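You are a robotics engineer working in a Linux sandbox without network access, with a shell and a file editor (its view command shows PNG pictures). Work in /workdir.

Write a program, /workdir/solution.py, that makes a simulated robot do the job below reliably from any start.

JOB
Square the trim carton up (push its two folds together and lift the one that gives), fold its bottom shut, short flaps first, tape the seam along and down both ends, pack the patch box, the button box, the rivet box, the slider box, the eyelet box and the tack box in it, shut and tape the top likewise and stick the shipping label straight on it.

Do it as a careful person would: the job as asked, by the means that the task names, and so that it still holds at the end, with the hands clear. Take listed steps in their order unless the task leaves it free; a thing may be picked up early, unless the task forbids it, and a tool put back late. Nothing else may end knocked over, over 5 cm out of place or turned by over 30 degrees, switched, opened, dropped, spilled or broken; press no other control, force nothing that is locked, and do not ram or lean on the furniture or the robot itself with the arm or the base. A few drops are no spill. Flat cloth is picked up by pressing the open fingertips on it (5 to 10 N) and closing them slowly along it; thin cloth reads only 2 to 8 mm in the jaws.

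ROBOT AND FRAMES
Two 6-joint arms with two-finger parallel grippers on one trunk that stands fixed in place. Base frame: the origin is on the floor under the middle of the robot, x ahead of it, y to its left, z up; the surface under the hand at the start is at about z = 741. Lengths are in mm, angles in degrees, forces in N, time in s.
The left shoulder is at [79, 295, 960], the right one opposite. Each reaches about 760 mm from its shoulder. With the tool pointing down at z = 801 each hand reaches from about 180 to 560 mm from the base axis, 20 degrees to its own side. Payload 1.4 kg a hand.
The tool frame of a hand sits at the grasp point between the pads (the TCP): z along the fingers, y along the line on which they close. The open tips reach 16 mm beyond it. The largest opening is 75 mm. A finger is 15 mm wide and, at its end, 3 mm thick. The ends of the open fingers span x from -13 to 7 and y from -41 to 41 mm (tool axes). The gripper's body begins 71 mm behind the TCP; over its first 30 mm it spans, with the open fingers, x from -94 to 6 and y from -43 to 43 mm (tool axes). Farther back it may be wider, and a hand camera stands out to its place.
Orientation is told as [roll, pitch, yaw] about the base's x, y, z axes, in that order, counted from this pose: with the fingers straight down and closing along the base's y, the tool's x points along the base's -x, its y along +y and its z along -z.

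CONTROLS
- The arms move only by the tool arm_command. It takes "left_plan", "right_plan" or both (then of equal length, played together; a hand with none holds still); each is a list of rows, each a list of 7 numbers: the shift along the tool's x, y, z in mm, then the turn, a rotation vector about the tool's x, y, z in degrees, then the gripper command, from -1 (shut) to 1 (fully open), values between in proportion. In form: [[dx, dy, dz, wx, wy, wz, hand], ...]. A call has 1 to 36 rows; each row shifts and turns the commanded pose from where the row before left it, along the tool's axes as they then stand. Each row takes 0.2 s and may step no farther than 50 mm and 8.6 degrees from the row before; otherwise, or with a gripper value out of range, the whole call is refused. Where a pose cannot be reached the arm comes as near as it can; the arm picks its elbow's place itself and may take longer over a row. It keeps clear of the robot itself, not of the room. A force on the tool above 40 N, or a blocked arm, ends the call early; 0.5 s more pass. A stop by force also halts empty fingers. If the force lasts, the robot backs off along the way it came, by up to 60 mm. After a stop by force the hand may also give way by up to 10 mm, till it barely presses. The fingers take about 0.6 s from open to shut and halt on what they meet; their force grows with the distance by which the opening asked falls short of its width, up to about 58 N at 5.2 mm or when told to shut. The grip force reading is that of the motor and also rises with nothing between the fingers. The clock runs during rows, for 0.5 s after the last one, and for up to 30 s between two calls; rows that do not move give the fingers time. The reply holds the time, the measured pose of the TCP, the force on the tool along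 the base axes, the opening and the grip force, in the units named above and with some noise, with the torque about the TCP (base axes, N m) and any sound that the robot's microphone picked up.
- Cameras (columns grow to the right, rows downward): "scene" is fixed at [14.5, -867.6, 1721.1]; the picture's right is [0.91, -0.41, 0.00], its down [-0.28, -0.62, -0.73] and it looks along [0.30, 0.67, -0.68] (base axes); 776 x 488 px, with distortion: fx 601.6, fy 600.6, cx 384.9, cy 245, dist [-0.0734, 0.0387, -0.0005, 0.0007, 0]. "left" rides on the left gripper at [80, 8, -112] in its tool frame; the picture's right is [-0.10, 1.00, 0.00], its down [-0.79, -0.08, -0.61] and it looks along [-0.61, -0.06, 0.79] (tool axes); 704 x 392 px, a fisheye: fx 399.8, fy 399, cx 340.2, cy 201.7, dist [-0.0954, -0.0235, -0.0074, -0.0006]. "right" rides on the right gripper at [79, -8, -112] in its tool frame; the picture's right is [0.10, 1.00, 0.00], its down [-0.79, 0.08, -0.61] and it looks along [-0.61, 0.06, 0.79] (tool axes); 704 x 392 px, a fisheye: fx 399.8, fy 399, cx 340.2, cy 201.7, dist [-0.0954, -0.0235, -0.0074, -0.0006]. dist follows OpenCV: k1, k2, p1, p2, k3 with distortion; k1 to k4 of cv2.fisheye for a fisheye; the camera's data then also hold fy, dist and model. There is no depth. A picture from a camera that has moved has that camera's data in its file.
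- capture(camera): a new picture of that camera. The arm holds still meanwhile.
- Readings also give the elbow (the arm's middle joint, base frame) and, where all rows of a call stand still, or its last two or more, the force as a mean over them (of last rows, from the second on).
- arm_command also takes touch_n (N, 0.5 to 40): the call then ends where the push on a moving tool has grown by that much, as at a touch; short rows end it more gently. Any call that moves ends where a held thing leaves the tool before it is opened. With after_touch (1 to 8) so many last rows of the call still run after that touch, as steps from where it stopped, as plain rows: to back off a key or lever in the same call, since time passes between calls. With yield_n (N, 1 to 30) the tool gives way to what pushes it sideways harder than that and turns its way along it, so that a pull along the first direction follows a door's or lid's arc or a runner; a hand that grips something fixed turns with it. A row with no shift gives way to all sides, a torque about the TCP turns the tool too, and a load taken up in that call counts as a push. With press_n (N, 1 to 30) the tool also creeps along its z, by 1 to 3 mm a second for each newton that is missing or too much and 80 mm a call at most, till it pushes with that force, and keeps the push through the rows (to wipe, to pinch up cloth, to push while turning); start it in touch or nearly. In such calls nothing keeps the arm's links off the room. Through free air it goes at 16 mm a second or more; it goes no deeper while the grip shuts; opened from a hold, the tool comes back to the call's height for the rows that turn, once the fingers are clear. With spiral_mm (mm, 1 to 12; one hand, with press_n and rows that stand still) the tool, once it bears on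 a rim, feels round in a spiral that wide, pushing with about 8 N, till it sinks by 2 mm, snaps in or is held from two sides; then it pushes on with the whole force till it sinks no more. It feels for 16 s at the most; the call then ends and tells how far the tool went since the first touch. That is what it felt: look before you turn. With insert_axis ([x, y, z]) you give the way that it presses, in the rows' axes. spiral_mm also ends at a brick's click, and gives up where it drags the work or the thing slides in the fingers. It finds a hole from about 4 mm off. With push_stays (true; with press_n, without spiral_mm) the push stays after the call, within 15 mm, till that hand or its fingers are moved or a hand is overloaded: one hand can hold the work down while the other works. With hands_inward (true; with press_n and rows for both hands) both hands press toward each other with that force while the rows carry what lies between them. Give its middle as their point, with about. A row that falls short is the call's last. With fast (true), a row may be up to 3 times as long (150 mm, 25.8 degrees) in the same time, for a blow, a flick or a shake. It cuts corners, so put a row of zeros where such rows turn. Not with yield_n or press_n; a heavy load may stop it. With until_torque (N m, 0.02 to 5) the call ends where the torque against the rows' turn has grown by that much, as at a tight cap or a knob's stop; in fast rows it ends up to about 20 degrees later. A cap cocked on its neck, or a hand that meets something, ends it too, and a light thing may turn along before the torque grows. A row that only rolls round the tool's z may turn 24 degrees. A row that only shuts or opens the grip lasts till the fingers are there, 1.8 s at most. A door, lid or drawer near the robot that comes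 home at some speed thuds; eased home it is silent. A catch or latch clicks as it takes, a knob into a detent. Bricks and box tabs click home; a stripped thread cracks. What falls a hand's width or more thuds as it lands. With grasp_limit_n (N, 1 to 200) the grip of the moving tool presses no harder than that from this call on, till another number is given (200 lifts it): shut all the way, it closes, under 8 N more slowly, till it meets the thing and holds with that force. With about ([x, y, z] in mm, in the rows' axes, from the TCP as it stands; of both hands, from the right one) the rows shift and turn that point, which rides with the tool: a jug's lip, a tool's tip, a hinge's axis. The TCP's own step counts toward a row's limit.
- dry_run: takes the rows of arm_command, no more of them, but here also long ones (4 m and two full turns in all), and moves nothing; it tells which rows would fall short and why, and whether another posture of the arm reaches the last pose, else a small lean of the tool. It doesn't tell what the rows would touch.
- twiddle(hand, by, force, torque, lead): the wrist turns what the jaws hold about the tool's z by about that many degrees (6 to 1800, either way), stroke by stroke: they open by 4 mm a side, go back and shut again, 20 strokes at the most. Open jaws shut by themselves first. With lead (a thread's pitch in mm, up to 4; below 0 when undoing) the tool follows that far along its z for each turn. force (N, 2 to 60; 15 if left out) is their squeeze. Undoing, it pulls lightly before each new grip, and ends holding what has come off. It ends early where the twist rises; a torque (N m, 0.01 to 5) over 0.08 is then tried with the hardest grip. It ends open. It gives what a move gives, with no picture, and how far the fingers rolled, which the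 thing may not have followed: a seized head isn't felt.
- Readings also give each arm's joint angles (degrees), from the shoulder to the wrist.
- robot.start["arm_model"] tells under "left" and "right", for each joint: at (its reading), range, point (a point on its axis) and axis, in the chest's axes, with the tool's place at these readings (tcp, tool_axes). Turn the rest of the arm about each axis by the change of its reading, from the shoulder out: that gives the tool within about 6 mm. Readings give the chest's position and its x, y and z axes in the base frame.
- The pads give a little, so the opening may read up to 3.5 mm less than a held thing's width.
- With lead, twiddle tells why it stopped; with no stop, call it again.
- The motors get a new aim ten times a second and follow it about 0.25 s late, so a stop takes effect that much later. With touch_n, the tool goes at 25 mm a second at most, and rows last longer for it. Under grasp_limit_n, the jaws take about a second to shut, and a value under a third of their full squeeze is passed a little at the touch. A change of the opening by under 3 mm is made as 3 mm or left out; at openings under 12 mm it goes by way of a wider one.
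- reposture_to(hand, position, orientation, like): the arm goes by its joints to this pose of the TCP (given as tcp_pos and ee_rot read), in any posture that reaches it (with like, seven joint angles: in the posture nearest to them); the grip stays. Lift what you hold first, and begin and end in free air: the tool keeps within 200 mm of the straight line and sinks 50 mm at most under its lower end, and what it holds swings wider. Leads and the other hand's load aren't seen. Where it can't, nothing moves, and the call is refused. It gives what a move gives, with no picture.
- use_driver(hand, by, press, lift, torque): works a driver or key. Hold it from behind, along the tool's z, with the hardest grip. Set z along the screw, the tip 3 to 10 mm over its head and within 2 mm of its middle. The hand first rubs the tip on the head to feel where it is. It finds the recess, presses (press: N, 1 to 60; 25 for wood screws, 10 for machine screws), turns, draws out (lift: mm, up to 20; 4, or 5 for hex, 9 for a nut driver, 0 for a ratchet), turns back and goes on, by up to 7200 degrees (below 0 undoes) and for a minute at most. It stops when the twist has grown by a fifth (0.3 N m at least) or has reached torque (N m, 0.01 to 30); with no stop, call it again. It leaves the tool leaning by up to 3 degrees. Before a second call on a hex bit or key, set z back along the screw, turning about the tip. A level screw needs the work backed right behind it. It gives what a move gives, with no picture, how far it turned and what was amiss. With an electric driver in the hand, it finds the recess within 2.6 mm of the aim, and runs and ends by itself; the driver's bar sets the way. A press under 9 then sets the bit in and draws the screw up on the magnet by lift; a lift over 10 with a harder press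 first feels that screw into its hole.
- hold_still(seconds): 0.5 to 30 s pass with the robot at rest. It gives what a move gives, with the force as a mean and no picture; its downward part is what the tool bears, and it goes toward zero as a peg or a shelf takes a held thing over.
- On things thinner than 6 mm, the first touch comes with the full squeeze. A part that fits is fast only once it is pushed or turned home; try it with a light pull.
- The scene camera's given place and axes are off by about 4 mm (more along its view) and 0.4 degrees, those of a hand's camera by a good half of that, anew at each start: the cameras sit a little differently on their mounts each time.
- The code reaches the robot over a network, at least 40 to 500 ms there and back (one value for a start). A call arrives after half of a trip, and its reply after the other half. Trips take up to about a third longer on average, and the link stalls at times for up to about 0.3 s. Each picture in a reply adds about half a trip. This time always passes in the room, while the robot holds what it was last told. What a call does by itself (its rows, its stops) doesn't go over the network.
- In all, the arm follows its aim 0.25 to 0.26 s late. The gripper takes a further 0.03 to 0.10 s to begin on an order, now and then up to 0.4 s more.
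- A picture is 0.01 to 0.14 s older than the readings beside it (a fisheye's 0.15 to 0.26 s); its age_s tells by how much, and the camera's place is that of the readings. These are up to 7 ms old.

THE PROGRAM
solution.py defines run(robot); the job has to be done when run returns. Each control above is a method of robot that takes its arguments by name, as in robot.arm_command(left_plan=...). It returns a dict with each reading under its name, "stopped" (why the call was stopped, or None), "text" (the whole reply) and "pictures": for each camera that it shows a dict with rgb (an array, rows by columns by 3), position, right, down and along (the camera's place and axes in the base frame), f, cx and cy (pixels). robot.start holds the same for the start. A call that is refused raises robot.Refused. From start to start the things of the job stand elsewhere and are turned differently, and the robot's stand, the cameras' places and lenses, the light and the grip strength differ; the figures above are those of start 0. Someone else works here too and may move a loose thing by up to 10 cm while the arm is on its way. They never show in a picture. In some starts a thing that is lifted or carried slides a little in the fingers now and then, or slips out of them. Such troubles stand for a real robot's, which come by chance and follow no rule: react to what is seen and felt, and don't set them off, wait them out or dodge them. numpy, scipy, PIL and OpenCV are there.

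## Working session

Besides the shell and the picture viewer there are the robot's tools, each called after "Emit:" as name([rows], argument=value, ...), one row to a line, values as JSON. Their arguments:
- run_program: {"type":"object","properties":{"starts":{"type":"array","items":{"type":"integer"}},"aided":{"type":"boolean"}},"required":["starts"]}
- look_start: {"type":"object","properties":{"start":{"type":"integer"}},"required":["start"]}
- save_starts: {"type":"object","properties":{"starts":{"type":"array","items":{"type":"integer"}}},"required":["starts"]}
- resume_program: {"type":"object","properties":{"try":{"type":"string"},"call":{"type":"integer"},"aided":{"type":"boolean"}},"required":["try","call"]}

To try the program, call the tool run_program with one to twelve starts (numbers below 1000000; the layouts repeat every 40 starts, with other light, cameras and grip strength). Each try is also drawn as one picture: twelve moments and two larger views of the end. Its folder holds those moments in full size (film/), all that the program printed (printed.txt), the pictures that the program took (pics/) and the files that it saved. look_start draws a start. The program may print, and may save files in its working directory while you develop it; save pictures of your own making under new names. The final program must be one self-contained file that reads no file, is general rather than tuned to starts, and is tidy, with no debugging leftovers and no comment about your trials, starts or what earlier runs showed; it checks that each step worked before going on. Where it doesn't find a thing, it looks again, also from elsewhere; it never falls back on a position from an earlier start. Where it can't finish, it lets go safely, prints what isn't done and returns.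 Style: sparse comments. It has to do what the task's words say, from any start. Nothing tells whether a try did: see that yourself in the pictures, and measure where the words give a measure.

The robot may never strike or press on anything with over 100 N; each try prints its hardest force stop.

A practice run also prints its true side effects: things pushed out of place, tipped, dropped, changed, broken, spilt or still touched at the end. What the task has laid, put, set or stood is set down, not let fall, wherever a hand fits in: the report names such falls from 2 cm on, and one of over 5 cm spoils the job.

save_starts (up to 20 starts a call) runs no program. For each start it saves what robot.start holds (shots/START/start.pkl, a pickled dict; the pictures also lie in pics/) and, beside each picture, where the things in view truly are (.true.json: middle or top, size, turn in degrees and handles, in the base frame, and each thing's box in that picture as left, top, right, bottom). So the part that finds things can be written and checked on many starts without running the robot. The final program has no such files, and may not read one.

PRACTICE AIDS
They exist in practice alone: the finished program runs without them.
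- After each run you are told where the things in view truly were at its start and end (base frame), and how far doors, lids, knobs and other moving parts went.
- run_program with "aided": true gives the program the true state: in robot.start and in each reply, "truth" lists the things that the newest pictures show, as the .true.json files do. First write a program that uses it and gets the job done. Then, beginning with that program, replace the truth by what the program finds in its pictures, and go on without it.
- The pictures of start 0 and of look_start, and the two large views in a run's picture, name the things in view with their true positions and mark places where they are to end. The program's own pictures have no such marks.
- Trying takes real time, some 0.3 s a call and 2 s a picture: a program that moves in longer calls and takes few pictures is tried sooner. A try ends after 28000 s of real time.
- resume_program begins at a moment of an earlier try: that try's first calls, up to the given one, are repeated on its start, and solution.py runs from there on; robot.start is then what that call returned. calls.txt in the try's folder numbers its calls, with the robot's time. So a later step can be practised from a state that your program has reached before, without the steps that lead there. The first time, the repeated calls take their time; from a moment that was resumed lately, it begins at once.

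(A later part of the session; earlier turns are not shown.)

```bash
cd /workdir && cat > tmp/e1.py <<'EOF'
import sys; sys.path.insert(0,'/workdir/tmp')
from ed import *
f='src/f_job.py'
sub(f,'''        """Both hands push toward each other; returns how far apart the fingertips are."""''','''        """Both hands push toward each other; returns the height of the right fingertip."""''')
sub(f,'''        return norm(arms.point("left", TIP) - arms.point("right", right[1]))''','''        return arms.point("right", right[1])[2]''')
sub(f,'''        torque = min(750, 26 * angle)''','''        torque = min(700, 100 + 20 * (angle - self.carton.shear))''')
sub(f,'''        span = self.squeeze(plan, plan.left_fold(), plan.right_fold(0, 34), 8)
        for push in range(12, 37, 4):
            if self.squeeze(plan, plan.left_fold(), plan.right_fold(0, 34), push, step=5) < span - 2:''','''        lifted = self.squeeze(plan, plan.left_fold(), plan.right_fold(0, 34), 8)
        for push in range(12, 33, 4):
            if self.squeeze(plan, plan.left_fold(), plan.right_fold(0, 34), push, step=5) > lifted + 9:''')
sub('src/e_grips.py','170 * sin(angle) - 21 + up','170 * sin(angle) - 18 + up')
sub(f,'''        if self.squaring_room(carton) > min(14, self.squaring_room(goal) - 3) and carton.centre[0] < 425 and abs(carton.yaw) < 10:
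            return''','''        good = self.squaring_room(carton) > min(14, self.squaring_room(goal) - 3) and carton.centre[0] < 425
        if abs(carton.yaw) < 10 and (good or norm(carton.centre - goal.centre) < 16):
            return''')
sub(f,'''LONG_FOLD = tuple((angle, 70, 50 - angle * 2 / 9, 0, 0, 45) for angle in np.arange(0, 91, 7.5))''',
'''LONG_FOLD = ((0, 72, 52, 75, 80, 75), (10, 72, 52, 75, 240, 65), (20, 72, 50, 75, 360, 55), (30, 71, 48, 75, 430, 45), (45, 68, 44, 75, 470, 33),
             (60, 66, 38, 75, 480, 20), (75, 64, 33, 75, 480, 10), (90, 62, 30, 75, 520, 0))''')
sub(f,'''((70, 68, 35, 0, 0), (45, 68, 35, 0, 0), (30, 80, 35, 0, 30))''','''((70, 64, 35, 75, 0), (45, 68, 42, 75, 0), (25, 125, 42, 75, 0))''')
EOF
python3 tmp/e1.py; ./allmock.sh "0 1 3 4 7 10 11 17"; ./report.sh "0 1 3 4 7 10 11 17" 6 "wrist-carton"
```

```text
-- 0: mock ok, 925 s (cpu 18)  sh5 [400.  -95.  746.8] 0 room 22
[400.  -95.  746.8] 0 room 22 [22 22][7 5][27 30][27 28][14 14][10 11]
! #220 r:load-carton3=-12
! #226 r:load-carton5=-12 r:load-carton6=-12
! #227 r:load-carton5=-11 r:load-carton6=-12
! #228 r:load-carton5=-10 r:load-carton6=-12
! #229 r:load-carton5=-9 r:load-carton6=-12
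! #230 r:load-carton4=-10 r:load-carton5=-12 r:load-carton6=-12 r:load-carton1=-10
-- 1: mock ok, 906 s (cpu 18)  sh4 [370.  -95.  746.8] 0 room 22
[370.  -95.  746.8] 0 room 22 [19 19][7 5][27 30][27 28][14 14][10 11]
! #206 r:load-carton3=-12
! #212 r:load-carton5=-12 r:load-carton6=-11
! #213 r:load-carton5=-12 r:load-carton6=-11
! #214 r:load-carton5=-11 r:load-carton6=-12
! #215 r:load-carton5=-10 r:load-carton6=-12 r:load-carton4=-9
! #216 r:load-carton4=-10 r:load-carton5=-12 r:load-carton6=-12 r:load-carton1=-11
-- 3: mock ok, 913 s (cpu 18)  sh5 [400.  -95.  746.8] 0 room 22
[400.  -95.  746.8] 0 room 22 [22 22][7 5][27 30][27 28][14 14][10 11]
! #110 l:body-boxes4=8
! #206 r:load-carton3=-12
! #209 r:load-carton7=-9
! #212 r:load-carton5=-12 r:load-carton6=-10
! #213 r:load-carton5=-9 r:load-carton6=-12
! #214 r:load-carton6=-12
-- 4: mock ok, 950 s (cpu 18)  sh7 [400.  -95.  746.8] 0 room 22
[400.  -95.  746.8] 0 room 22 [22 22][7 5][27 30][27 28][14 14][10 11]
! #78 l:load-boxes0=0
! #79 l:load-boxes0=0
! #136 l:body-boxes1=6
! #232 r:load-carton3=-12
! #235 r:load-carton7=-9
! #238 r:load-carton5=-12 r:load-carton6=-10
-- 7: mock ok, 938 s (cpu 18)  sh6 [385.  -95.  746.8] 0 room 22
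[385.  -95.  746.8] 0 room 22 [19 20][7 5][27 30][27 28][14 14][10 11]
! #220 r:load-carton3=-12
! #226 r:load-carton5=-12 r:load-carton6=-10
! #227 r:load-carton6=-12 r:load-carton5=-9
! #228 r:load-carton5=-9 r:load-carton6=-12
! #229 r:load-carton6=-12
! #230 r:load-carton4=-10 r:load-carton5=-11 r:load-carton6=-12 r:load-carton1=-9
-- 10: mock ok, 914 s (cpu 18)  sh4 [ 400.  -110.   746.8] 0 room 22
[ 400.  -110.   746.8] 0 room 22 [22 22][7 5][27 30][27 28][14 14][10 11]
! #97 r:body-feeder0=7
! #220 r:load-carton3=-12
! #226 r:load-carton5=-12 r:load-carton6=-10
! #227 r:load-carton6=-12 r:load-carton5=-9
! #228 r:load-carton5=-9 r:load-carton6=-12
! #229 r:load-carton6=-12
-- 11: mock ok, 877 s (cpu 17)  sh3 [ 310.  -110.   746.8] 0 room 22
[ 310.  -110.   746.8] 0 room 22 [28 28][7 5][21 30][27 28][14 14][10 11]
! #199 r:load-leaflet2=3
! #200 r:load-leaflet2=7
! #208 r:load-carton3=-12
! #214 r:load-carton5=-12 r:load-carton6=-11
! #215 r:load-carton6=-12 r:load-carton5=-9
! #216 r:load-carton5=-9 r:load-carton6=-12
-- 17: mock ok, 925 s (cpu 17)  sh5 [400.  -95.  746.8] 0 room 22
[400.  -95.  746.8] 0 room 22 [22 18][7 5][27 30][27 27][14 14][10 12]
! #72 l:finger-leaflet0=4
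! #219 r:load-carton3=-12
! #222 r:load-carton7=-9
! #225 r:load-carton5=-12 r:load-carton6=-10
! #226 r:load-carton5=-9 r:load-carton6=-12
! #227 r:load-carton6=-12
```

```bash
cd /workdir && cat > t2.py <<'EOF'
def run(robot):
    global SPY
    job = mkjob(robot)
    for k in range(20):
        SPY = k in (6, 7, 11, 12)
        if not play(job, k, k): return
EOF
NOMOCK=1 python3 mk.py t2.py
```

```text
(no output)
```

Emit:
run_program(starts=[0,5,7,12], aided=true)

```text
start 0: the program ran to its end; ended at 432 s after 278 calls; force stops 0; side effects: tc carton back bottom is still touched; tc gun is still touched; picture: runs/060_start0/film.png
truly, at the start (base frame, mm): trim carton middle [466.0, -51.0, 743.0], turned -84.0 degrees; patch box middle [420.0, 376.0, 758.0], turned -73.0 degrees; trim carton inside top [422.0, -55.0, 829.0], turned -84.0 degrees; button box middle [430.0, 225.0, 757.0], turned -72.0 degrees; rivet box middle [296.0, 271.0, 755.0], turned 54.0 degrees; slider box middle [338.0, 183.0, 755.0], turned -52.0 degrees; eyelet box middle [531.0, 209.0, 754.0], turned -103.0 degrees; tack box middle [624.0, 232.0, 754.0], turned -42.0 degrees; shipping label middle [613.0, -339.0, 815.0], turned -113.0 degrees; trim carton left bottom flap middle [373.0, -25.0, 750.0], turned to 0.0 degrees (shut 90.0, open 0.0); trim carton front bottom flap middle [373.0, -60.0, 743.0], turned to 0.0 degrees (shut 90.0, open 0.0); trim carton left wall middle [463.0, -16.0, 750.0], turned to 2.0 degrees (shut 90.0, open 0.0); trim carton back bottom flap middle [391.0, -229.0, 753.0], turned to 0.0 degrees (shut 90.0, open 0.0); trim carton right bottom flap middle [398.0, -264.0, 746.0], turned to -0.0 degrees (shut 90.0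, open 0.0); trim carton back wall middle [484.0, -219.0, 753.0], turned to 178.0 degrees (shut 90.0, open 0.0); trim carton left top flap middle [552.0, -6.0, 750.0], turned to 0.0 degrees (shut 90.0, open 0.0)
truly, at the end (base frame, mm): trim carton middle [334.0, -123.0, 877.0], turned -45.0 degrees; patch box middle [420.0, 376.0, 758.0], turned -73.0 degrees; trim carton inside top [396.0, -62.0, 921.0], turned -45.0 degrees; button box middle [292.0, 501.0, 757.0], turned 120.0 degrees; rivet box middle [394.0, 481.0, 755.0], turned 121.0 degrees; slider box middle [511.0, 321.0, 755.0], turned -90.0 degrees; eyelet box middle [351.0, 301.0, 754.0], turned 60.0 degrees; tack box middle [624.0, 232.0, 754.0], turned -42.0 degrees; shipping label middle [613.0, -339.0, 815.0], turned -113.0 degrees; trim carton back bottom flap middle [476.0, 27.0, 955.0], turned to -47.8 degrees (shut 90.0, open 0.0); trim carton back wall middle [453.0, 4.0, 875.0], turned to 87.9 degrees (shut 90.0, open 0.0); red tape gun middle [279.0, 65.0, 1028.0], turned -50.0 degrees; trim carton left bottom flap middle [337.0, 0.0, 905.0], turned to 115.2 degrees (shut 90.0, open 0.0); trim carton right bottom flap middle [448.0, -116.0, 924.0], turned to 89.3 degrees (shut 90.0, open 0.0); trim carton front bottom flap middle [356.0, -101.0, 959.0], turned to 43.8 degrees (shut 90.0, open 0.0); trim carton left wall middle [308.0, 27.0, 876.0], turned to 92.1 degrees (shut 90.0, open 0.0)
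truly, parts that move: trim carton left bottom flap turns from 90 (shut) to 0 (open) degrees: 0 at the start, 0 to 171.7 on the way, 115.2 at the end; trim carton front bottom flap turns from 90 (shut) to 0 (open) degrees: 0 at the start, -1 to 90.3 on the way, 43.8 at the end; trim carton left wall turns from 90 (shut) to 0 (open) degrees: 2 at the start, 2 to 135 on the way, 92.1 at the end; trim carton back bottom flap turns from 90 (shut) to 0 (open) degrees: 0 at the start, -47.8 to 18.2 on the way, -47.8 at the end; trim carton right bottom flap turns from 90 (shut) to 0 (open) degrees: -0 at the start, -0 to 170.5 on the way, 89.3 at the end; trim carton back wall turns from 90 (shut) to 0 (open) degrees: 178 at the start, 45 to 178 on the way, 87.9 at the end; trim carton left top flap turns from 90 (shut) to 0 (open) degrees: 0 at the start, 0 to 0.9 on the way, 0.8 at the end; trim carton right wall turns from 90 (shut) to 0 (open) degrees: 2 at the start, 2 to 135 on the way, 92.1 at the end

start 5: the program ran to its end; ended at 383 s after 225 calls; force stops 0; side effects: tc carton front bottom is still touched; tc gun is still touched; picture: runs/060_start5/film.png
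truly, at the start (base frame, mm): trim carton middle [466.0, 71.0, 743.0], turned -88.0 degrees; patch box middle [614.0, 432.0, 758.0], turned -42.0 degrees; trim carton inside top [421.0, 69.0, 829.0], turned -88.0 degrees; button box middle [502.0, 502.0, 757.0], turned -113.0 degrees; rivet box middle [321.0, 325.0, 755.0], turned 88.0 degrees; slider box middle [412.0, 406.0, 755.0], turned 147.0 degrees; eyelet box middle [521.0, 358.0, 754.0], turned -137.0 degrees; tack box middle [708.0, 171.0, 754.0], turned 140.0 degrees; shipping label middle [582.0, -309.0, 815.0], turned -83.0 degrees; trim carton back bottom flap middle [378.0, -102.0, 753.0], turned to 0.0 degrees (shut 90.0, open 0.0); trim carton front bottom flap middle [372.0, 68.0, 743.0], turned to 0.0 degrees (shut 90.0, open 0.0); trim carton left bottom flap middle [375.0, 103.0, 750.0], turned to 0.0 degrees (shut 90.0, open 0.0); trim carton back wall middle [472.0, -99.0, 753.0], turned to 178.0 degrees (shut 90.0, open 0.0); trim carton left wall middle [465.0, 106.0, 750.0], turned to 2.0 degrees (shut 90.0, open 0.0); trim carton back top flap middle [565.0, -96.0, 753.0], turned to 0.0 degrees (shut 90.0, open 0.0); trim carton front top flap middle [560.0, 74.0, 743.0], turned to 0.0 degrees (shut 90.0, open 0.0)
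truly, at the end (base frame, mm): trim carton middle [317.0, -126.0, 877.0], turned -41.0 degrees; patch box middle [614.0, 432.0, 758.0], turned -42.0 degrees; trim carton inside top [374.0, -60.0, 922.0], turned -41.0 degrees; button box middle [502.0, 502.0, 757.0], turned -113.0 degrees; rivet box middle [321.0, 325.0, 755.0], turned 88.0 degrees; slider box middle [412.0, 406.0, 755.0], turned 147.0 degrees; eyelet box middle [521.0, 358.0, 754.0], turned -137.0 degrees; tack box middle [435.0, 300.0, 754.0], turned 133.0 degrees; shipping label middle [582.0, -309.0, 815.0], turned -83.0 degrees; trim carton left bottom flap middle [315.0, -11.0, 920.0], turned to 96.1 degrees (shut 90.0, open 0.0); trim carton front bottom flap middle [345.0, -93.0, 928.0], turned to 90.5 degrees (shut 90.0, open 0.0); trim carton left wall middle [283.0, 18.0, 877.0], turned to 88.2 degrees (shut 90.0, open 0.0); red tape gun middle [411.0, -88.0, 1088.0], turned -40.0 degrees; trim carton back bottom flap middle [431.0, 0.0, 971.0], turned to 5.0 degrees (shut 90.0, open 0.0); trim carton back wall middle [434.0, 3.0, 877.0], turned to 91.8 degrees (shut 90.0, open 0.0); trim carton right bottom flap middle [436.0, -112.0, 922.0], turned to 92.4 degrees (shut 90.0, open 0.0)
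truly, parts that move: trim carton back bottom flap turns from 90 (shut) to 0 (open) degrees: 0 at the start, 0 to 16.9 on the way, 5 at the end; trim carton front bottom flap turns from 90 (shut) to 0 (open) degrees: 0 at the start, -0.8 to 90.5 on the way, 90.5 at the end; trim carton left bottom flap turns from 90 (shut) to 0 (open) degrees: 0 at the start, 0 to 172 on the way, 96.1 at the end; trim carton back wall turns from 90 (shut) to 0 (open) degrees: 178 at the start, 45 to 178 on the way, 91.8 at the end; trim carton left wall turns from 90 (shut) to 0 (open) degrees: 2 at the start, 2 to 135 on the way, 88.2 at the end; trim carton back top flap turns from 90 (shut) to 0 (open) degrees: 0 at the start, 0 to 0.5 on the way, 0.5 at the end; trim carton front top flap turns from 90 (shut) to 0 (open) degrees: 0 at the start, 0 to 7.9 on the way, 6.4 at the end; trim carton left top flap turns from 90 (shut) to 0 (open) degrees: 0 at the start, 0 to 0.1 on the way, 0.1 at the end

start 7: the program ran to its end; ended at 539 s after 289 calls; force stops 0; side effects: none; picture: runs/060_start7/film.png
truly, at the start (base frame, mm): trim carton middle [406.0, -35.0, 743.0], turned -93.0 degrees; patch box middle [633.0, 15.0, 759.0], turned -124.0 degrees; trim carton inside top [361.0, -33.0, 829.0], turned -93.0 degrees; button box middle [359.0, 185.0, 757.0], turned 148.0 degrees; rivet box middle [633.0, 206.0, 755.0], turned -108.0 degrees; slider box middle [594.0, 301.0, 755.0], turned -48.0 degrees; eyelet box middle [635.0, -131.0, 754.0], turned 81.0 degrees; tack box middle [361.0, 346.0, 754.0], turned 72.0 degrees; shipping label middle [516.0, -414.0, 815.0], turned -85.0 degrees; trim carton front bottom flap middle [312.0, -30.0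, 743.0], turned to 0.0 degrees (shut 90.0, open 0.0); trim carton left bottom flap middle [318.0, 5.0, 750.0], turned to 0.0 degrees (shut 90.0, open 0.0); trim carton left wall middle [408.0, 1.0, 750.0], turned to 2.0 degrees (shut 90.0, open 0.0); trim carton back bottom flap middle [305.0, -200.0, 753.0], turned to 0.0 degrees (shut 90.0, open 0.0); trim carton back wall middle [398.0, -204.0, 753.0], turned to 178.0 degrees (shut 90.0, open 0.0); trim carton right bottom flap middle [307.0, -235.0, 746.0], turned to -0.0 degrees (shut 90.0, open 0.0); trim carton right wall middle [397.0, -240.0, 746.0], turned to 2.0 degrees (shut 90.0, open 0.0)
truly, at the end (base frame, mm): trim carton middle [568.0, -265.0, 796.0], turned -20.0 degrees; patch box middle [453.0, 303.0, 758.0], turned -120.0 degrees; trim carton inside top [565.0, -274.0, 893.0], turned -20.0 degrees; button box middle [411.0, 443.0, 757.0], turned -75.0 degrees; rivet box middle [512.0, 399.0, 755.0], turned -90.0 degrees; slider box middle [594.0, 301.0, 755.0], turned -48.0 degrees; eyelet box middle [309.0, 460.0, 754.0], turned -165.0 degrees; tack box middle [361.0, 346.0, 754.0], turned 72.0 degrees; shipping label middle [516.0, -414.0, 815.0], turned -85.0 degrees; trim carton left wall middle [468.0, -194.0, 877.0], turned to 87.7 degrees (shut 90.0, open 0.0); trim carton left top flap middle [498.0, -115.0, 844.0], turned to 0.7 degrees (shut 90.0, open 0.0); trim carton left bottom flap middle [494.0, -249.0, 892.0], turned to 91.5 degrees (shut 90.0, open 0.0); trim carton back bottom flap middle [567.0, -286.0, 953.0], turned to 53.4 degrees (shut 90.0, open 0.0); trim carton back wall middle [597.0, -207.0, 957.0], turned to 92.3 degrees (shut 90.0, open 0.0); trim carton front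 bottom flap middle [538.0, -345.0, 833.0], turned to 4.2 degrees (shut 90.0, open 0.0); trim carton back top flap middle [626.0, -127.0, 919.0], turned to 4.9 degrees (shut 90.0, open 0.0)
truly, parts that move: trim carton front bottom flap turns from 90 (shut) to 0 (open) degrees: 0 at the start, -0.7 to 18.1 on the way, 4.2 at the end; trim carton left bottom flap turns from 90 (shut) to 0 (open) degrees: 0 at the start, 0 to 172 on the way, 91.5 at the end; trim carton left wall turns from 90 (shut) to 0 (open) degrees: 2 at the start, 2 to 135 on the way, 87.7 at the end; trim carton back bottom flap turns from 90 (shut) to 0 (open) degrees: 0 at the start, -0.7 to 90.5 on the way, 53.4 at the end; trim carton back wall turns from 90 (shut) to 0 (open) degrees: 178 at the start, 45 to 178 on the way, 92.3 at the end; trim carton right bottom flap turns from 90 (shut) to 0 (open) degrees: -0 at the start, -0 to 171.2 on the way, 91.8 at the end; trim carton right wall turns from 90 (shut) to 0 (open) degrees: 2 at the start, 2 to 135 on the way, 91 at the end; trim carton front top flap turns from 90 (shut) to 0 (open) degrees: 0 at the start, -17.6 to 1.4 on the way, -2.2 at the end

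start 12: the program ran to its end; ended at 426 s after 234 calls; force stops 0; side effects: none; picture: runs/060_start12/film.png
truly, at the start (base frame, mm): trim carton middle [459.0, -84.0, 743.0], turned -83.0 degrees; patch box middle [545.0, 222.0, 758.0], turned -107.0 degrees; trim carton inside top [415.0, -89.0, 829.0], turned -83.0 degrees; button box middle [434.0, 199.0, 757.0], turned 160.0 degrees; rivet box middle [348.0, 204.0, 755.0], turned 75.0 degrees; slider box middle [401.0, 287.0, 755.0], turned -178.0 degrees; eyelet box middle [615.0, -11.0, 755.0], turned 99.0 degrees; tack box middle [625.0, 65.0, 755.0], turned -139.0 degrees; shipping label middle [498.0, -456.0, 815.0], turned -94.0 degrees; trim carton front bottom flap middle [366.0, -95.0, 743.0], turned to 0.0 degrees (shut 90.0, open 0.0); trim carton left bottom flap middle [365.0, -60.0, 750.0], turned to 0.0 degrees (shut 90.0, open 0.0); trim carton back bottom flap middle [387.0, -264.0, 753.0], turned to 0.0 degrees (shut 90.0, open 0.0); trim carton left wall middle [455.0, -49.0, 750.0], turned to 2.0 degrees (shut 90.0, open 0.0); trim carton right bottom flap middle [395.0, -298.0, 746.0], turned to -0.0 degrees (shut 90.0, open 0.0); trim carton back wall middle [480.0, -252.0, 753.0], turned to 178.0 degrees (shut 90.0, open 0.0); trim carton right wall middle [484.0, -287.0, 746.0], turned to 2.0 degrees (shut 90.0, open 0.0)
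truly, at the end (base frame, mm): trim carton middle [331.0, -105.0, 877.0], turned -42.0 degrees; patch box middle [309.0, 396.0, 758.0], turned -81.0 degrees; button box middle [511.0, 380.0, 757.0], turned 90.0 degrees; rivet box middle [410.0, 403.0, 755.0], turned -75.0 degrees; slider box middle [431.0, 303.0, 755.0], turned -90.0 degrees; eyelet box middle [329.0, 303.0, 754.0], turned 180.0 degrees; tack box middle [557.0, 286.0, 754.0], turned -14.0 degrees; shipping label middle [498.0, -456.0, 815.0], turned -94.0 degrees; trim carton front bottom flap middle [332.0, -105.0, 971.0], turned to 0.6 degrees (shut 90.0, open 0.0); trim carton left bottom flap middle [315.0, 22.0, 967.0], turned to -0.9 degrees (shut 90.0, open 0.0); trim carton right bottom flap middle [495.0, -141.0, 967.0], turned to 1.2 degrees (shut 90.0, open 0.0); trim carton left wall middle [315.0, 22.0, 877.0], turned to 72.9 degrees (shut 90.0, open 0.0); trim carton back bottom flap middle [479.0, -15.0, 971.0], turned to 0.1 degrees (shut 90.0, open 0.0); trim carton right wall middle [496.0, -142.0, 877.0], turned to 72.9 degrees (shut 90.0, open 0.0); trim carton front top flap middle [332.0, -105.0, 784.0], turned to 1.4 degrees (shut 90.0, open 0.0); trim carton back wall middle [479.0, -15.0, 877.0], turned to 107.1 degrees (shut 90.0, open 0.0)
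truly, parts that move: trim carton front bottom flap turns from 90 (shut) to 0 (open) degrees: 0 at the start, -1 to 3.2 on the way, 0.6 at the end; trim carton left bottom flap turns from 90 (shut) to 0 (open) degrees: 0 at the start, -0.9 to 4.9 on the way, -0.9 at the end; trim carton back bottom flap turns from 90 (shut) to 0 (open) degrees: 0 at the start, -0.6 to 0.1 on the way, 0.1 at the end; trim carton left wall turns from 90 (shut) to 0 (open) degrees: 2 at the start, 2 to 135 on the way, 72.9 at the end; trim carton right bottom flap turns from 90 (shut) to 0 (open) degrees: -0 at the start, -0 to 4.5 on the way, 1.2 at the end; trim carton back wall turns from 90 (shut) to 0 (open) degrees: 178 at the start, 45 to 178 on the way, 107.1 at the end; trim carton right wall turns from 90 (shut) to 0 (open) degrees: 2 at the start, 2 to 135 on the way, 72.9 at the end; trim carton left top flap turns from 90 (shut) to 0 (open) degrees: 0 at the start, 0 to 0.2 on the way, 0.2 at the end
```

```bash
cd /workdir && for s in 0 7; do echo "--- $s"; W=130 ./lg.sh 060 $s "== 5" "== 6" | sed 's/ up 0,0,100//; s/|.*$//' ; done; echo "--- 12"; W=150 ./lg.sh 060 12 "== 1"  | grep -v -E "drag|both" | sed 's/|0,.*  off/ off/'; python3 - <<'EOF'
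import glob,re
for s in (0,7):
    d='runs/060_start%d'%s
    fs=sorted(glob.glob(d+'/pics/*.png'),key=lambda f:int(f.split('/')[-1].split('_')[0]))
    print([(i,f.split('/')[-1][:-4]) for i,f in enumerate(fs) if 'scene' in f][:9])
EOF
```

```text
--- 0
== 5 fold the short bottom flaps: call 182, t=317 (real 37)
   #193 C 402,-33,877 yaw 50 sh 88 fl 0,89,0,89
#196 fold 0 extra 0.0 1.5  >C 400,-36,877 yaw 50 sh 88 fl 1,89,0,89
#198 fold 10 extra 0.3 2.0  >C 400,-36,877 yaw 50 sh 88 fl 7,89,9,89
#200 fold 20 extra 1.3 2.9  >C 401,-35,877 yaw 50 sh 88 fl 14,89,19,89
#202 fold 30 extra 2.1 2.2  >C 398,-38,877 yaw 50 sh 88 fl 18,89,35,89
#204 fold 45 extra 2.2 2.5  >C 389,-50,877 yaw 49 sh 88 fl 18,89,65,89
#206 fold 60 extra 1.6 1.5  >C 382,-58,877 yaw 49 up 0,-1,100 sh 88 fl 11,90,88,90
#208 fold 75 extra 1.6 5.1  >C 385,-55,877 yaw 49 sh 88 fl 7,90,90,90
#210 fold 90 extra 3.5 4.6  >C 386,-54,877 yaw 49 sh 88 fl 7,90,90,90
   #214 C 397,-40,877 yaw 47 sh 88 fl 7,89,51,89
== 6 fold the long bottom flaps: call 214, t=357 (real 70)
--- 7
== 5 fold the short bottom flaps: call 181, t=360 (real 40)
   #192 C 402,-61,877 yaw 50 sh 88 fl -1,94,0,94
#195 fold 0 extra 0.0 1.2  >C 399,-64,877 yaw 50 sh 88 fl 0,94,1,94
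#197 fold 10 extra 0.3 3.5  >C 400,-63,877 yaw 50 sh 88 fl 7,94,8,94
#199 fold 20 extra 1.9 3.5  >C 403,-59,877 yaw 49 sh 88 fl 14,94,15,94
#201 fold 30 extra 2.4 6.8  >C 406,-56,877 yaw 49 sh 88 fl 32,93,18,93
#203 fold 45 extra 1.2 5.4  >C 412,-46,877 yaw 47 sh 88 fl 65,93,6,93
#205 fold 60 extra 1.1 5.7  >C 417,-41,877 yaw 47 sh 88 fl 77,93,6,93
#207 fold 75 extra 0.8 5.5  >C 423,-34,876 yaw 47 sh 88 fl 90,93,6,93
#209 fold 90 extra 2.6 4.6  >C 427,-30,874 yaw 47 sh 88 fl 90,93,6,93
   #213 C 419,-58,877 yaw 51 sh 88 fl 51,92,5,92
== 6 fold the long bottom flaps: call 213, t=411 (real 90)
--- 12
== 1 make room for the carton: call 138, t=239 (real 249)
#138 flat carton from [ 373.2 -103.   748. ] 4 to [370.  -95.  746.8] 0 room 27
   #160 C 371,-49,806 yaw 4 up 0,-100,0 sh 46  off 2,0,-8 -0
#170 over | l u-363 h68 F -1,0 | r u-77 h99 F -1,-11
   #175 C 359,3,830 yaw 5 up 0,-100,0 sh 87  off -6,-26,-1 1
== 2 square the carton up: call 175, t=314 (real 126)
#175 clamp [25. 22.] ((-1, 30), (-1, 40))
#178 carry | l 380,122,857 F 1,-9,1 | r 400,-131,863 F -1,9,0
#179 carry | l 434,113,841 F 0,-10,0 | r 440,-143,844 F 0,10,-2
   #183 C 434,-14,830 yaw 0 up 0,-100,0 sh 87  off 4,1,-1 0
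#183 clamp [5. 9.] ((-1, 70), (-1, 65))
#186 carry | l 395,113,918 F 0,-8,2 | r 408,-141,923 F -1,9,0
#187 carry | l 377,117,892 F 1,-10,-1 | r 388,-136,891 F -1,10,-2
   #191 C 374,-10,877 yaw 3 up 0,0,100 sh 84  off -6,0,1 3
== 3 stand it bottom up: call 191, t=357 (real 57)
#191 regrip at [ 350.1 -451.3  769. ] 55
   gun 467,-656,769 3.0 0 33,6,0
#199 gun w 21.8
   gun 356,-457,769 54.0 1 6,-6,0
== 4 get the tape gun ready: call 205, t=382 (real 37)
#207 fold 0 extra 0.4 0.3
#208 fold 15 extra 0.4 0.0
#209 fold 30 extra 0.0 0.0
#210 fold 45 extra 0.0 0.0
#211 fold 60 extra 0.0 0.0
#212 fold 75 extra 0.0 0.0
#213 fold 90 extra 0.9 0.0
#214 fold 105 extra 0.0 0.0
#215 fold 120 extra 0.0 0.0
#216 fold 135 extra 0.0 0.0
#217 fold 146 extra 0.0 0.0
#218 fold 158 extra 0.0 0.0
   #222 C 461,-20,877 yaw 65 up 0,0,100 sh 63 fl 0,1,1,1 off 87,-10,0 62
== 5 fold the short bottom flaps: call 222, t=408 (real 39)
   #233 C 405,-60,877 yaw 48 up 0,0,100 sh 73 fl 0,-1,1,1 off 0,5,1 -2
FAILED #233 Failed('a pose is out of reach') fold_long_flaps:1086>fold:1060>travel:467
[(0, '000_scene'), (47, '230_scene'), (48, '232_scene'), (49, '234_scene'), (50, '236_scene'), (51, '238_scene'), (52, '240_scene'), (53, '242_scene'), (54, '244_scene')]
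[(0, '000_scene'), (47, '233_scene'), (48, '235_scene'), (49, '237_scene'), (50, '239_scene'), (51, '241_scene'), (52, '243_scene'), (53, '245_scene'), (54, '247_scene')]
```

```bash
cd /workdir && ls runs/060_start12/film runs/060_start12/pics | tr '\n' ' ' | cut -c1-600; grep -n "" runs/060_start12/calls.txt | sed -n '205,209p;218,219p' | cut -c1-200; python3 vw.py 60:12 2 0.8 None "-11,-10,-5,-4"; ls -t runs/060_start12/pics/*.png | sort -t/ -k4 -n | tail -12
```

```text
runs/060_start12/film: 00_0s.png 01_27s.png 02_55s.png 03_83s.png 04_105s.png 05_136s.png 06_162s.png 07_213s.png 08_252s.png 09_314s.png 10_371s.png 11_426s.png  runs/060_start12/pics: 000_left.json 000_left.png 000_right.json 000_right.png 000_scene.json 000_scene.png 002_left.json 002_left.png 003_right.json 003_right.png 006_left.json 006_left.png 007_right.json 007_right.png 009_left.json 009_left.png 010_right.json 010_right.png 013_left.json 013_left.png 014_right.json 014_right.png 017_left.json 017_left.png 018_right.json 018_right.png 021_left.json 021_left.png 022_right.json 022_rig
205:205 382.6 s capture
206:206 386.9 s arm_command
207:207 388.4 s arm_command
208:208 389.6 s arm_command
209:209 390.7 s arm_command
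218:218 400.3 s arm_command
219:219 404.6 s arm_command
runs/060_start12/pics/207_right.png
runs/060_start12/pics/215_left.png
runs/060_start12/pics/216_right.png
runs/060_start12/pics/224_left.png
runs/060_start12/pics/225_right.png
runs/060_start12/pics/227_right.png
runs/060_start12/pics/240_right.png
runs/060_start12/pics/257_left.png
runs/060_start12/pics/258_right.png
runs/060_start12/pics/269_left.png
runs/060_start12/pics/270_right.png
runs/060_start12/pics/271_scene.png
```

View /workdir/runs/060_start12/film.png

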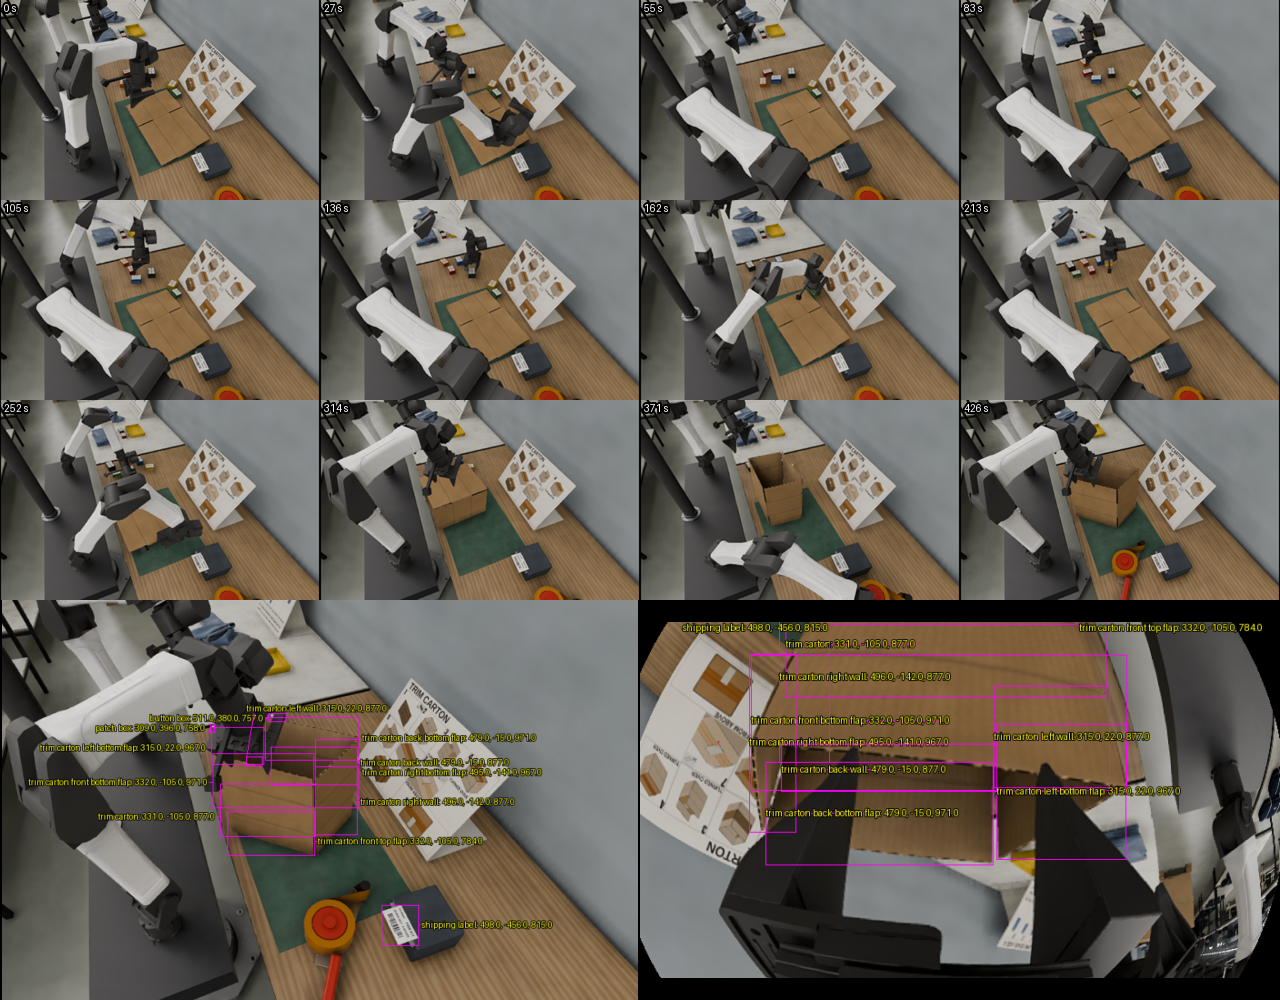

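```bash
cd /workdir && python3 - <<'EOF'
import pickle,glob,cv2,numpy as np
for f in sorted(glob.glob('runs/060_start12/see_*.pkl'))[-7:]:
    k,vs,a=pickle.load(open(f,'rb'))
    T={n:t for v in vs for n,t in v['truth'].items()}
    print(f.split('/')[-1],[(n[12:],t['centre']) for n,t in T.items() if n.startswith('trim') and ('flap' not in n)][:3])
a=cv2.imread('runs/060_start12/film/10_371s.png'); b=cv2.imread('runs/060_start12/film/09_314s.png'); print(a.shape)
c=cv2.imread('runs/059_start12/film/'+sorted(__import__('os').listdir('runs/059_start12/film'))[-3]); print(sorted(__import__('os').listdir('runs/059_start12/film')))
cv2.imwrite('tmp/m.png',np.hstack([a,c]))
EOF
sed -n '191,193p;199,201p' runs/060_start12/calls.txt
```

```text
191 357.1 s capture
192 361.7 s arm_command
193 361.9 s capture
199 370.5 s arm_command
200 376.0 s arm_command
201 377.9 s arm_commandTraceback (most recent call last):
  File "<stdin>", line 5, in <module>
KeyError: 'centre'
```

View /workdir/tmp/m.png

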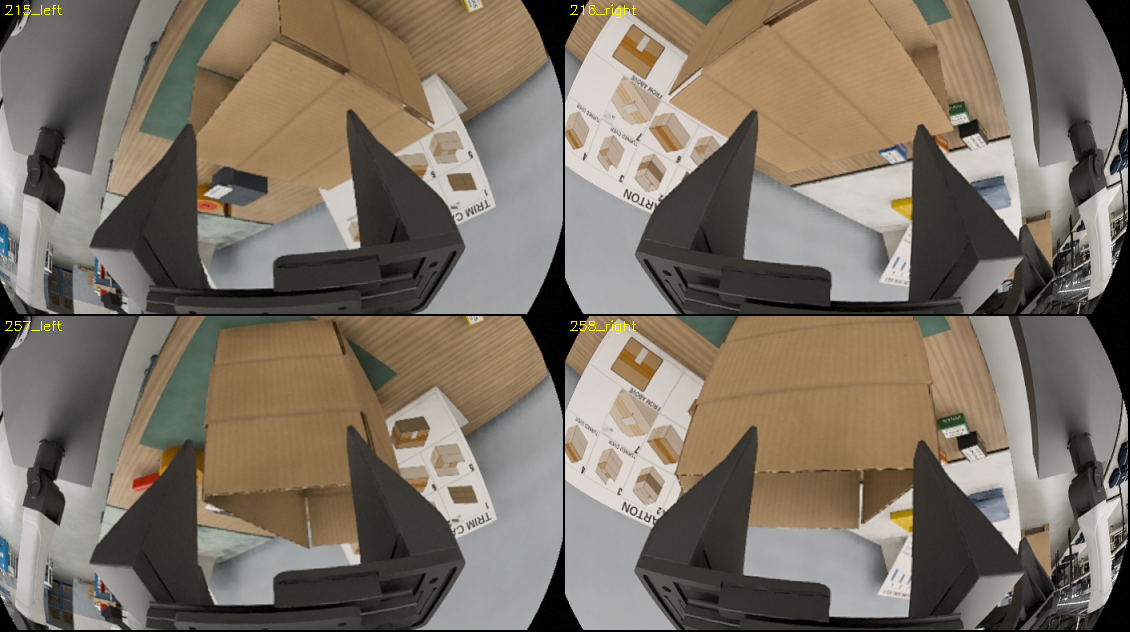

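```bash
cd /workdir && cat tmp/env.py | head -30; cat > tmp/lib.py <<'EOF'
import glob,pickle,json,os,sys
src = "".join(open(f).read() for f in sorted(glob.glob("/workdir/src/*.py")))
exec(src)
np.set_printoptions(suppress=True, linewidth=200, precision=1)
def note(*a,**k): pass
def scene_cam(run, img=None):
    d=glob.glob('/workdir/runs/%s'%run)[0]; j=json.load(open(d+'/pics/000_scene.json'))
    j=j.get('camera',j); j['rgb']=cv2.imread(img or d+'/pics/000_scene.png')[...,::-1].copy(); return Cam(j)
def edges_of(b):
    c,R,h=b; P=[c+R@(h*V(i,j,0)) for i,j in ((1,1),(1,-1),(-1,-1),(-1,1))]; return list(zip(P,P[1:]+P[:1]))
def draw(cam,img,segs,col=(0,255,255),sc=1):
    for a,b in segs:
        uv=(cam.project(np.linspace(a,b,12))+0.5)*sc-0.5; cv2.polylines(img,[np.round(uv*8).astype(np.int32)],False,col,1,cv2.LINE_AA,3)
    return img
EOF
python3 - <<'EOF'
exec(open('/workdir/tmp/lib.py').read())
print(open('runs/060_start12/pics/000_scene.json').read()[:400])
cam=scene_cam('060_start12','runs/060_start12/film/10_371s.png'); print(cam.rgb.shape)
C=Carton((374,-10,877),upright(3),84)
im=cam.rgb[...,::-1].copy(); im=cv2.resize(im,(776*2,488*2))
draw(cam,im,[e for b in C.panels() for e in edges_of(b)],sc=2)
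cv2.imwrite('tmp/m.png',im[100:700,400:1300])
EOF
```

```text
import sys,os
os.chdir('/workdir/tmp')
src="".join(open(f).read() for f in sorted(__import__('glob').glob("/workdir/src/*.py")))+"\nRESUME=None\nSTUBS=True\n"+open('/workdir/devlib.py').read()
exec(src); print=_print
import glob
class _R:
    mock=True; Refused=Exception
def truth(s):
    return {t['name']:t for c in ('scene','left','right') for t in json.load(open(f'/workdir/shots/{s}/pics/000_{c}.true.json'))['things']}
def world(s):
    r=_R(); r.start=pickle.load(open(f'/workdir/shots/{s}/start.pkl','rb')); job=Job(Rec(r)); v=_R(); v.truth=truth(s); views=[v]
    job.table=Table(views); job.expect(find_flat_carton(views)); job.label,job.gun=find_label(views),find_gun(views)
    job.boxes={n:find_box(views,n) for n in BOXES}; job.aside=float(np.clip(0.35*(job.label[0][1]+400),-10,45))
    job.arms.room.update(feeder=[feeder_block(job.label)],gun=gun_blocks(*job.gun),leaflet=job.table.leaflet); job.mind_boxes(); return job
def save(f,ims,cols=None):
    if not isinstance(ims,list): ims=[ims]
    cols=cols or len(ims)
    ims=[np.dstack([i]*3) if i.ndim==2 else i for i in ims]
    h=max(i.shape[0] for i in ims); w=max(i.shape[1] for i in ims)
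    ims=[np.pad(i,((0,h-i.shape[0]+2),(0,w-i.shape[1]+2),(0,0))) for i in ims]
    while len(ims)%cols: ims.append(ims[0]*0)
    cv2.imwrite(f,np.vstack([np.hstack(ims[k:k+cols]) for k in range(0,len(ims),cols)])[:,:,::-1])
{"position": [212.5, -702.6, 1551.9], "right": [0.9232, -0.3843, 0.0], "down": [-0.2824, -0.6784, -0.6783], "along": [0.2607, 0.6262, -0.7348], "f": 456.1, "cx": 384.9, "cy": 245.0, "fy": 455.4, "dist": [-0.0734, 0.0387, -0.0005, 0.0007, 0], "model": "radial", "age_s": 0.079}
(400, 640, 3)
```

View /workdir/tmp/m.png

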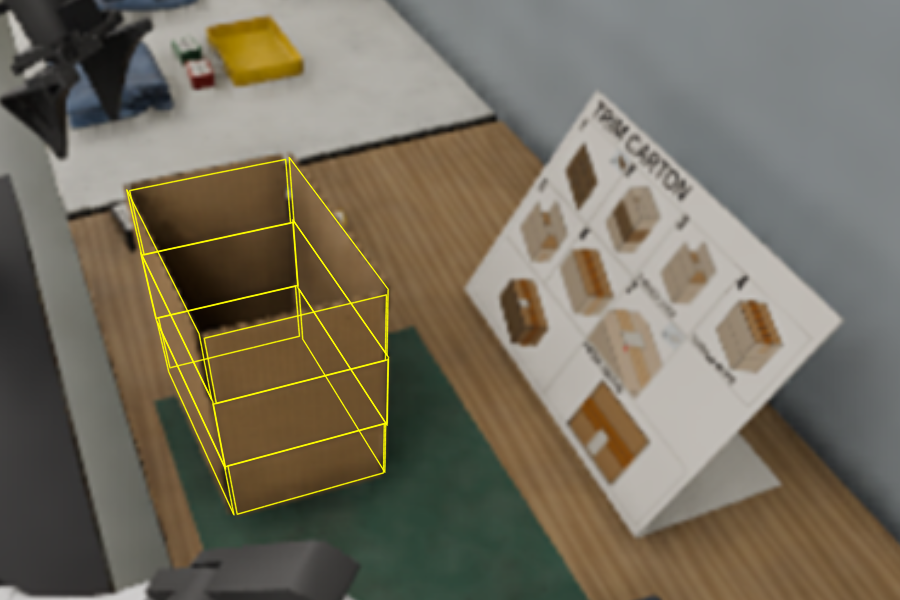

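```bash
cd /workdir && cat > tmp/e1.py <<'EOF'
import sys; sys.path.insert(0,'/workdir/tmp')
from ed import *
f='src/f_job.py'
between(f,'    def fold(self','    def fold_short_flaps','''    def fold(self, flaps, tilts, plan, away):
        """Each hand in turn folds a flap, pushing as much harder as it lags, while the other braces the wall across."""
        arms, carton = self.arms, self.carton
        flaps, tilts = dict(zip(SIDES, flaps)), dict(zip(SIDES, tilts))

        def touch(s, row, off=0):
            return fingertip_on_flap(carton, flaps[s], *row[:4], tilts[s], off)

        rows, forces = {"left": plan[0], "right": BRACE}, dict.fromkeys(SIDES, np.zeros(3))
        arms.travel(grip=OPEN, **{s: touch(s, rows[s], 28)[0] for s in SIDES})
        note("at the flaps", self)
        del arms.room["carton"]
        for s, other in OTHER.items():
            out, extra = carton.hinge(flaps[s])[1], 0.5
            if rows[s] == BRACE:
                arms.go(step=15, **{s: [touch(s, row, 12)[0] for row in (BRACE, plan[0])]})
            for rows[s] in plan:
                angle, radius, _, _, torque, slope = rows[s]
                normal = -out * cos(angle - 4) - EZ * sin(angle - 4)
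                forces[s] = (-out * sin(slope) - EZ * cos(slope)) * torque / (radius * sin(angle + slope)) + normal * extra
                forces[other] = forces[other] * EZ - out * (forces[s] @ out) * (angle < 100)
                aims = {hand: touch(hand, rows[hand]) for hand in SIDES}
                arms.go(step=9, **{hand: arms.bend(hand, pose, forces[hand], tip) for hand, (pose, tip) in aims.items()})
                extra = float(np.clip(extra + 0.75 * (arms.force(s, aims[s][1]) - forces[s]) @ normal, 0, 13 - torque / radius))
                note("fold %d extra %.1f" % (angle, extra), self)
        arms.go(rows=10, **arms.cmd)
        arms.go(step=12, **{s: [touch(s, row)[0] for row in away] for s in SIDES})

''')
sub(f,'(146, 60, 20, 40, 350, 0), (158, 60, 12, 28, 300, 0))','(146, 60, 20, 40, 260, 0), (158, 60, 12, 28, 140, 0))')
sub(f,'''SHORT_FOLD = ((0''','''BRACE = (0, -8, 50, 75)
SHORT_FOLD = ((0''')
sub(f,'((120, 60, 26, 70, 0), (90, 61, 30, 75, 0), (60, 64, 38, 75, 0), (30, 120, 50, 75, 0))','((120, 60, 26, 70), (90, 61, 30, 75), (60, 64, 38, 75), (30, 120, 50, 75))')
sub(f,'((70, 64, 35, 75, 0), (45, 68, 42, 75, 0), (25, 125, 42, 75, 0))','((70, 64, 35, 75), (45, 68, 42, 75), (25, 125, 42, 75))')
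EOF
python3 tmp/e1.py; ./allmock.sh "0 4 11 17"; ./report.sh "0 4 11 17" 6 "wrist-carton|r:load-carton" | cut -c1-100
cat > t2.py <<'EOF'
def run(robot):
    global SPY
    job = mkjob(robot)
    for k in range(RESUME["step"] + 1 if RESUME else 0, 20):
        SPY = k in (5, 6, 7, 11, 12)
        if not play(job, k, k): return
EOF
python3 mk.py t2.py 060_start12 s4 | head -3
```

```text
-- 0: Failed: no free way for the arm fold>travel>travel> sh5 [400.  -95.  746.8] 0 room 22
[400.  -95.  746.8] 0 room 22 [22 22][7 5][27 30][27 28][14 14][10 11]
! #327 l:cam-carton5=6
! #328 l:cam-carton5=6
! #329 l:cam-carton5=6
! #343 l:cam-carton5=5 l:arm-carton7=0
! #344 l:cam-carton5=5 l:arm-carton7=0
! #345 l:cam-carton5=5 l:arm-carton7=0
-- 4: Failed: no free way for the arm fold>travel>travel> sh7 [400.  -95.  746.8] 0 room 22
[400.  -95.  746.8] 0 room 22 [22 22][7 5][27 30][27 28][14 14][10 11]
! #78 l:load-boxes0=0
! #79 l:load-boxes0=0
! #136 l:body-boxes1=6
! #334 l:load-boxes4=8
! #339 l:cam-carton5=7
! #340 l:cam-carton5=7
-- 11: Failed: no free way for the arm fold>travel>travel> sh3 [ 310.  -110.   746.8] 0 room 22
[ 310.  -110.   746.8] 0 room 22 [28 28][7 5][21 30][27 28][14 14][10 11]
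! #223 r:load-leaflet2=3
! #224 r:load-leaflet2=7
! #315 l:cam-carton5=6
! #316 l:cam-carton5=6
! #317 l:cam-carton5=6
! #330 l:cam-carton5=5 l:arm-carton7=0
-- 17: Failed: no free way for the arm fold>travel>travel> sh5 [400.  -95.  746.8] 0 room 22
[400.  -95.  746.8] 0 room 22 [22 18][7 5][27 30][27 27][14 14][10 12]
! #72 l:finger-leaflet0=4
! #326 l:cam-carton5=6
! #327 l:cam-carton5=6
! #328 l:cam-carton5=6
! #354 l:cam-carton5=5 l:arm-carton7=0
! #355 l:cam-carton5=5 l:arm-carton7=0
resume 060_start12 205
after call 246 Traceback (most recent call last):
  File "/workdir/mk.py", line 86, in <module>
```

```bash
cd /workdir && tail -5 tmp/mock_0.txt | cut -c1-150; grep -B1 -A12 Traceback tmp/mock_0.txt | grep -E "line|Failed" | cut -c1-120; python3 mk.py t2.py 060_start12 s4 | grep -E "line|Failed|Error|!" | cut -c1-140
```

```text
#450 fold 135 extra 0.0
#451 fold 146 extra 0.0
#452 fold 158 extra 0.0
== 10 fold the short top flaps: call 457, t=814 (real 1)

  File "/workdir/mk.py", line 86, in <module>
  File "/built.py", line 1567, in run
  File "/built.py", line 1440, in play
  File "/built.py", line 1095, in fold_long_flaps
  File "/built.py", line 1066, in fold
  File "/built.py", line 467, in travel
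    raise Failed("a pose is out of reach")
Failed: a pose is out of reach
```

```bash
cd /workdir && cat > tmp/t.py <<'EOF'
exec(open('/workdir/tmp/env.py').read())
job=world(0); a=job.arms; job.boxes={}; job.mind_boxes(); a.room['gun']=gun_blocks(V(355,-475,769),rz(45))
for name,flaps,plan,place,yaw in (('short',(1,3),SHORT_FOLD,(380,0),0),('long',(0,2),LONG_FOLD,(405,-50),50)):
  for fl in ([0]*8,[0]*4+[90]*4):
    C=Carton((0,0,0),upright(yaw),88,fl).rested(place,upright(yaw)); print(name,C.centre)
    for s,i in zip(SIDES,flaps):
        out=[]
        for tilt in (0,8,14,20,26,32,38,45):
            with a.supposing(OPEN,'carton'):
                e=[a.ease(s,[fingertip_on_flap(C,i,*r[:4],tilt,off)[0] for r in rows]) for rows,off in (([BRACE],28),([plan[0]],28),(plan,0),([(25,125,42,75)],0))]
            out.append('%d:%s'%(tilt,I(e)))
        print('  ',s,' '.join(out))
EOF
python3 tmp/t.py
```

```text
   search patch box ([420.0, 376.0, 758.0], 0)
   search button box ([430.0, 225.0, 757.0], 0)
   search rivet box ([296.0, 271.0, 755.0], 0)
   search slider box ([338.0, 183.0, 755.0], 0)
   search eyelet box ([531.0, 209.0, 754.0], 0)
   search tack box ([624.0, 232.0, 754.0], 0)
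short [380.    0.  876.5]
   left 0:31,15,23,15 8:36,26,26,28 14:36,26,28,37 20:37,27,30,46 26:39,29,33,53 32:32,33,34,55 38:25,30,28,49 45:17,22,21,42
   right 0:36,23,26,20 8:36,26,27,32 14:37,27,29,40 20:39,29,32,48 26:35,32,36,56 32:28,32,31,53 38:21,26,25,47 45:14,19,19,41
short [380.    0.  794.2]
   left 0:36,27,26,33 8:36,26,26,46 14:36,26,28,50 20:37,27,30,53 26:33,29,32,46 32:26,28,26,40 38:20,21,19,34 45:13,14,13,27
   right 0:36,26,26,38 8:36,26,27,49 14:37,27,29,52 20:36,29,32,50 26:29,30,28,44 32:22,23,22,38 38:16,17,16,32 45:10,10,10,26
long [405.  -50.  876.5]
   left 0:-99,-99,-99,-99 8:-99,-99,-99,-99 14:-99,-99,-99,-99 20:-99,-99,-99,-99 26:17,-99,6,9 32:31,19,29,28 38:30,29,30,42 45:31,30,32,44
   right 0:18,30,32,49 8:12,25,28,48 14:9,23,25,45 20:6,21,23,42 26:4,19,21,39 32:3,18,20,35 38:2,17,20,32 45:3,17,20,28
long [405.  -50.  794.2]
   left 0:-99,-99,-99,-99 8:-99,-99,-99,-99 14:-99,-99,-99,-99 20:-99,-99,-2,15 26:30,16,27,32 32:31,29,30,41 38:30,29,30,42 45:31,30,32,44
   right 0:3,16,19,42 8:-19,10,14,38 14:-35,7,10,35 20:-51,4,8,33 26:-63,2,6,32 32:-201,1,5,31 38:-202,0,5,30 45:-49,1,5,28
```

```bash
cd /workdir && cat > tmp/e1.py <<'EOF'
import sys; sys.path.insert(0,'/workdir/tmp')
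from ed import *
f='src/f_job.py'
sub(f,'{"left": plan[0], "right": BRACE}','{"left": BRACE, "right": plan[0]}')
sub(f,'for s, other in OTHER.items():','for other, s in OTHER.items():')
sub(f,'(32, 10), LONG_FOLD','(39, 3), LONG_FOLD')
EOF
python3 tmp/e1.py; ./allmock.sh "0 4 11 17"; ./report.sh "0 4 11 17" 4 "wrist-carton|r:load-carton|l:cam-carton5" | cut -c1-100;  python3 mk.py t2.py 060_start12 s4 | grep -E "line|Failed|Error|ok" | cut -c1-140
```

```text
-- 0: mock ok, 991 s (cpu 17)  sh5 [400.  -95.  746.8] 0 room 22
[400.  -95.  746.8] 0 room 22 [22 22][7 5][27 30][27 28][14 14][10 11]
-- 4: mock ok, 1017 s (cpu 17)  sh7 [400.  -95.  746.8] 0 room 22
[400.  -95.  746.8] 0 room 22 [22 22][7 5][27 30][27 28][14 14][10 11]
! #78 l:load-boxes0=0
! #79 l:load-boxes0=0
! #136 l:body-boxes1=6
! #334 l:load-boxes4=8
-- 11: mock ok, 945 s (cpu 16)  sh3 [ 310.  -110.   746.8] 0 room 22
[ 310.  -110.   746.8] 0 room 22 [28 28][7 5][21 30][27 28][14 14][10 11]
! #223 r:load-leaflet2=3
! #224 r:load-leaflet2=7
! #443 l:finger-leaflet0=5
! #476 r:load-leaflet2=1 r:load-leaflet1=-22
-- 17: mock ok, 992 s (cpu 16)  sh5 [400.  -95.  746.8] 0 room 22
[400.  -95.  746.8] 0 room 22 [22 18][7 5][27 30][27 27][14 14][10 12]
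! #72 l:finger-leaflet0=4
mock ok, 718 s (cpu 10)
```

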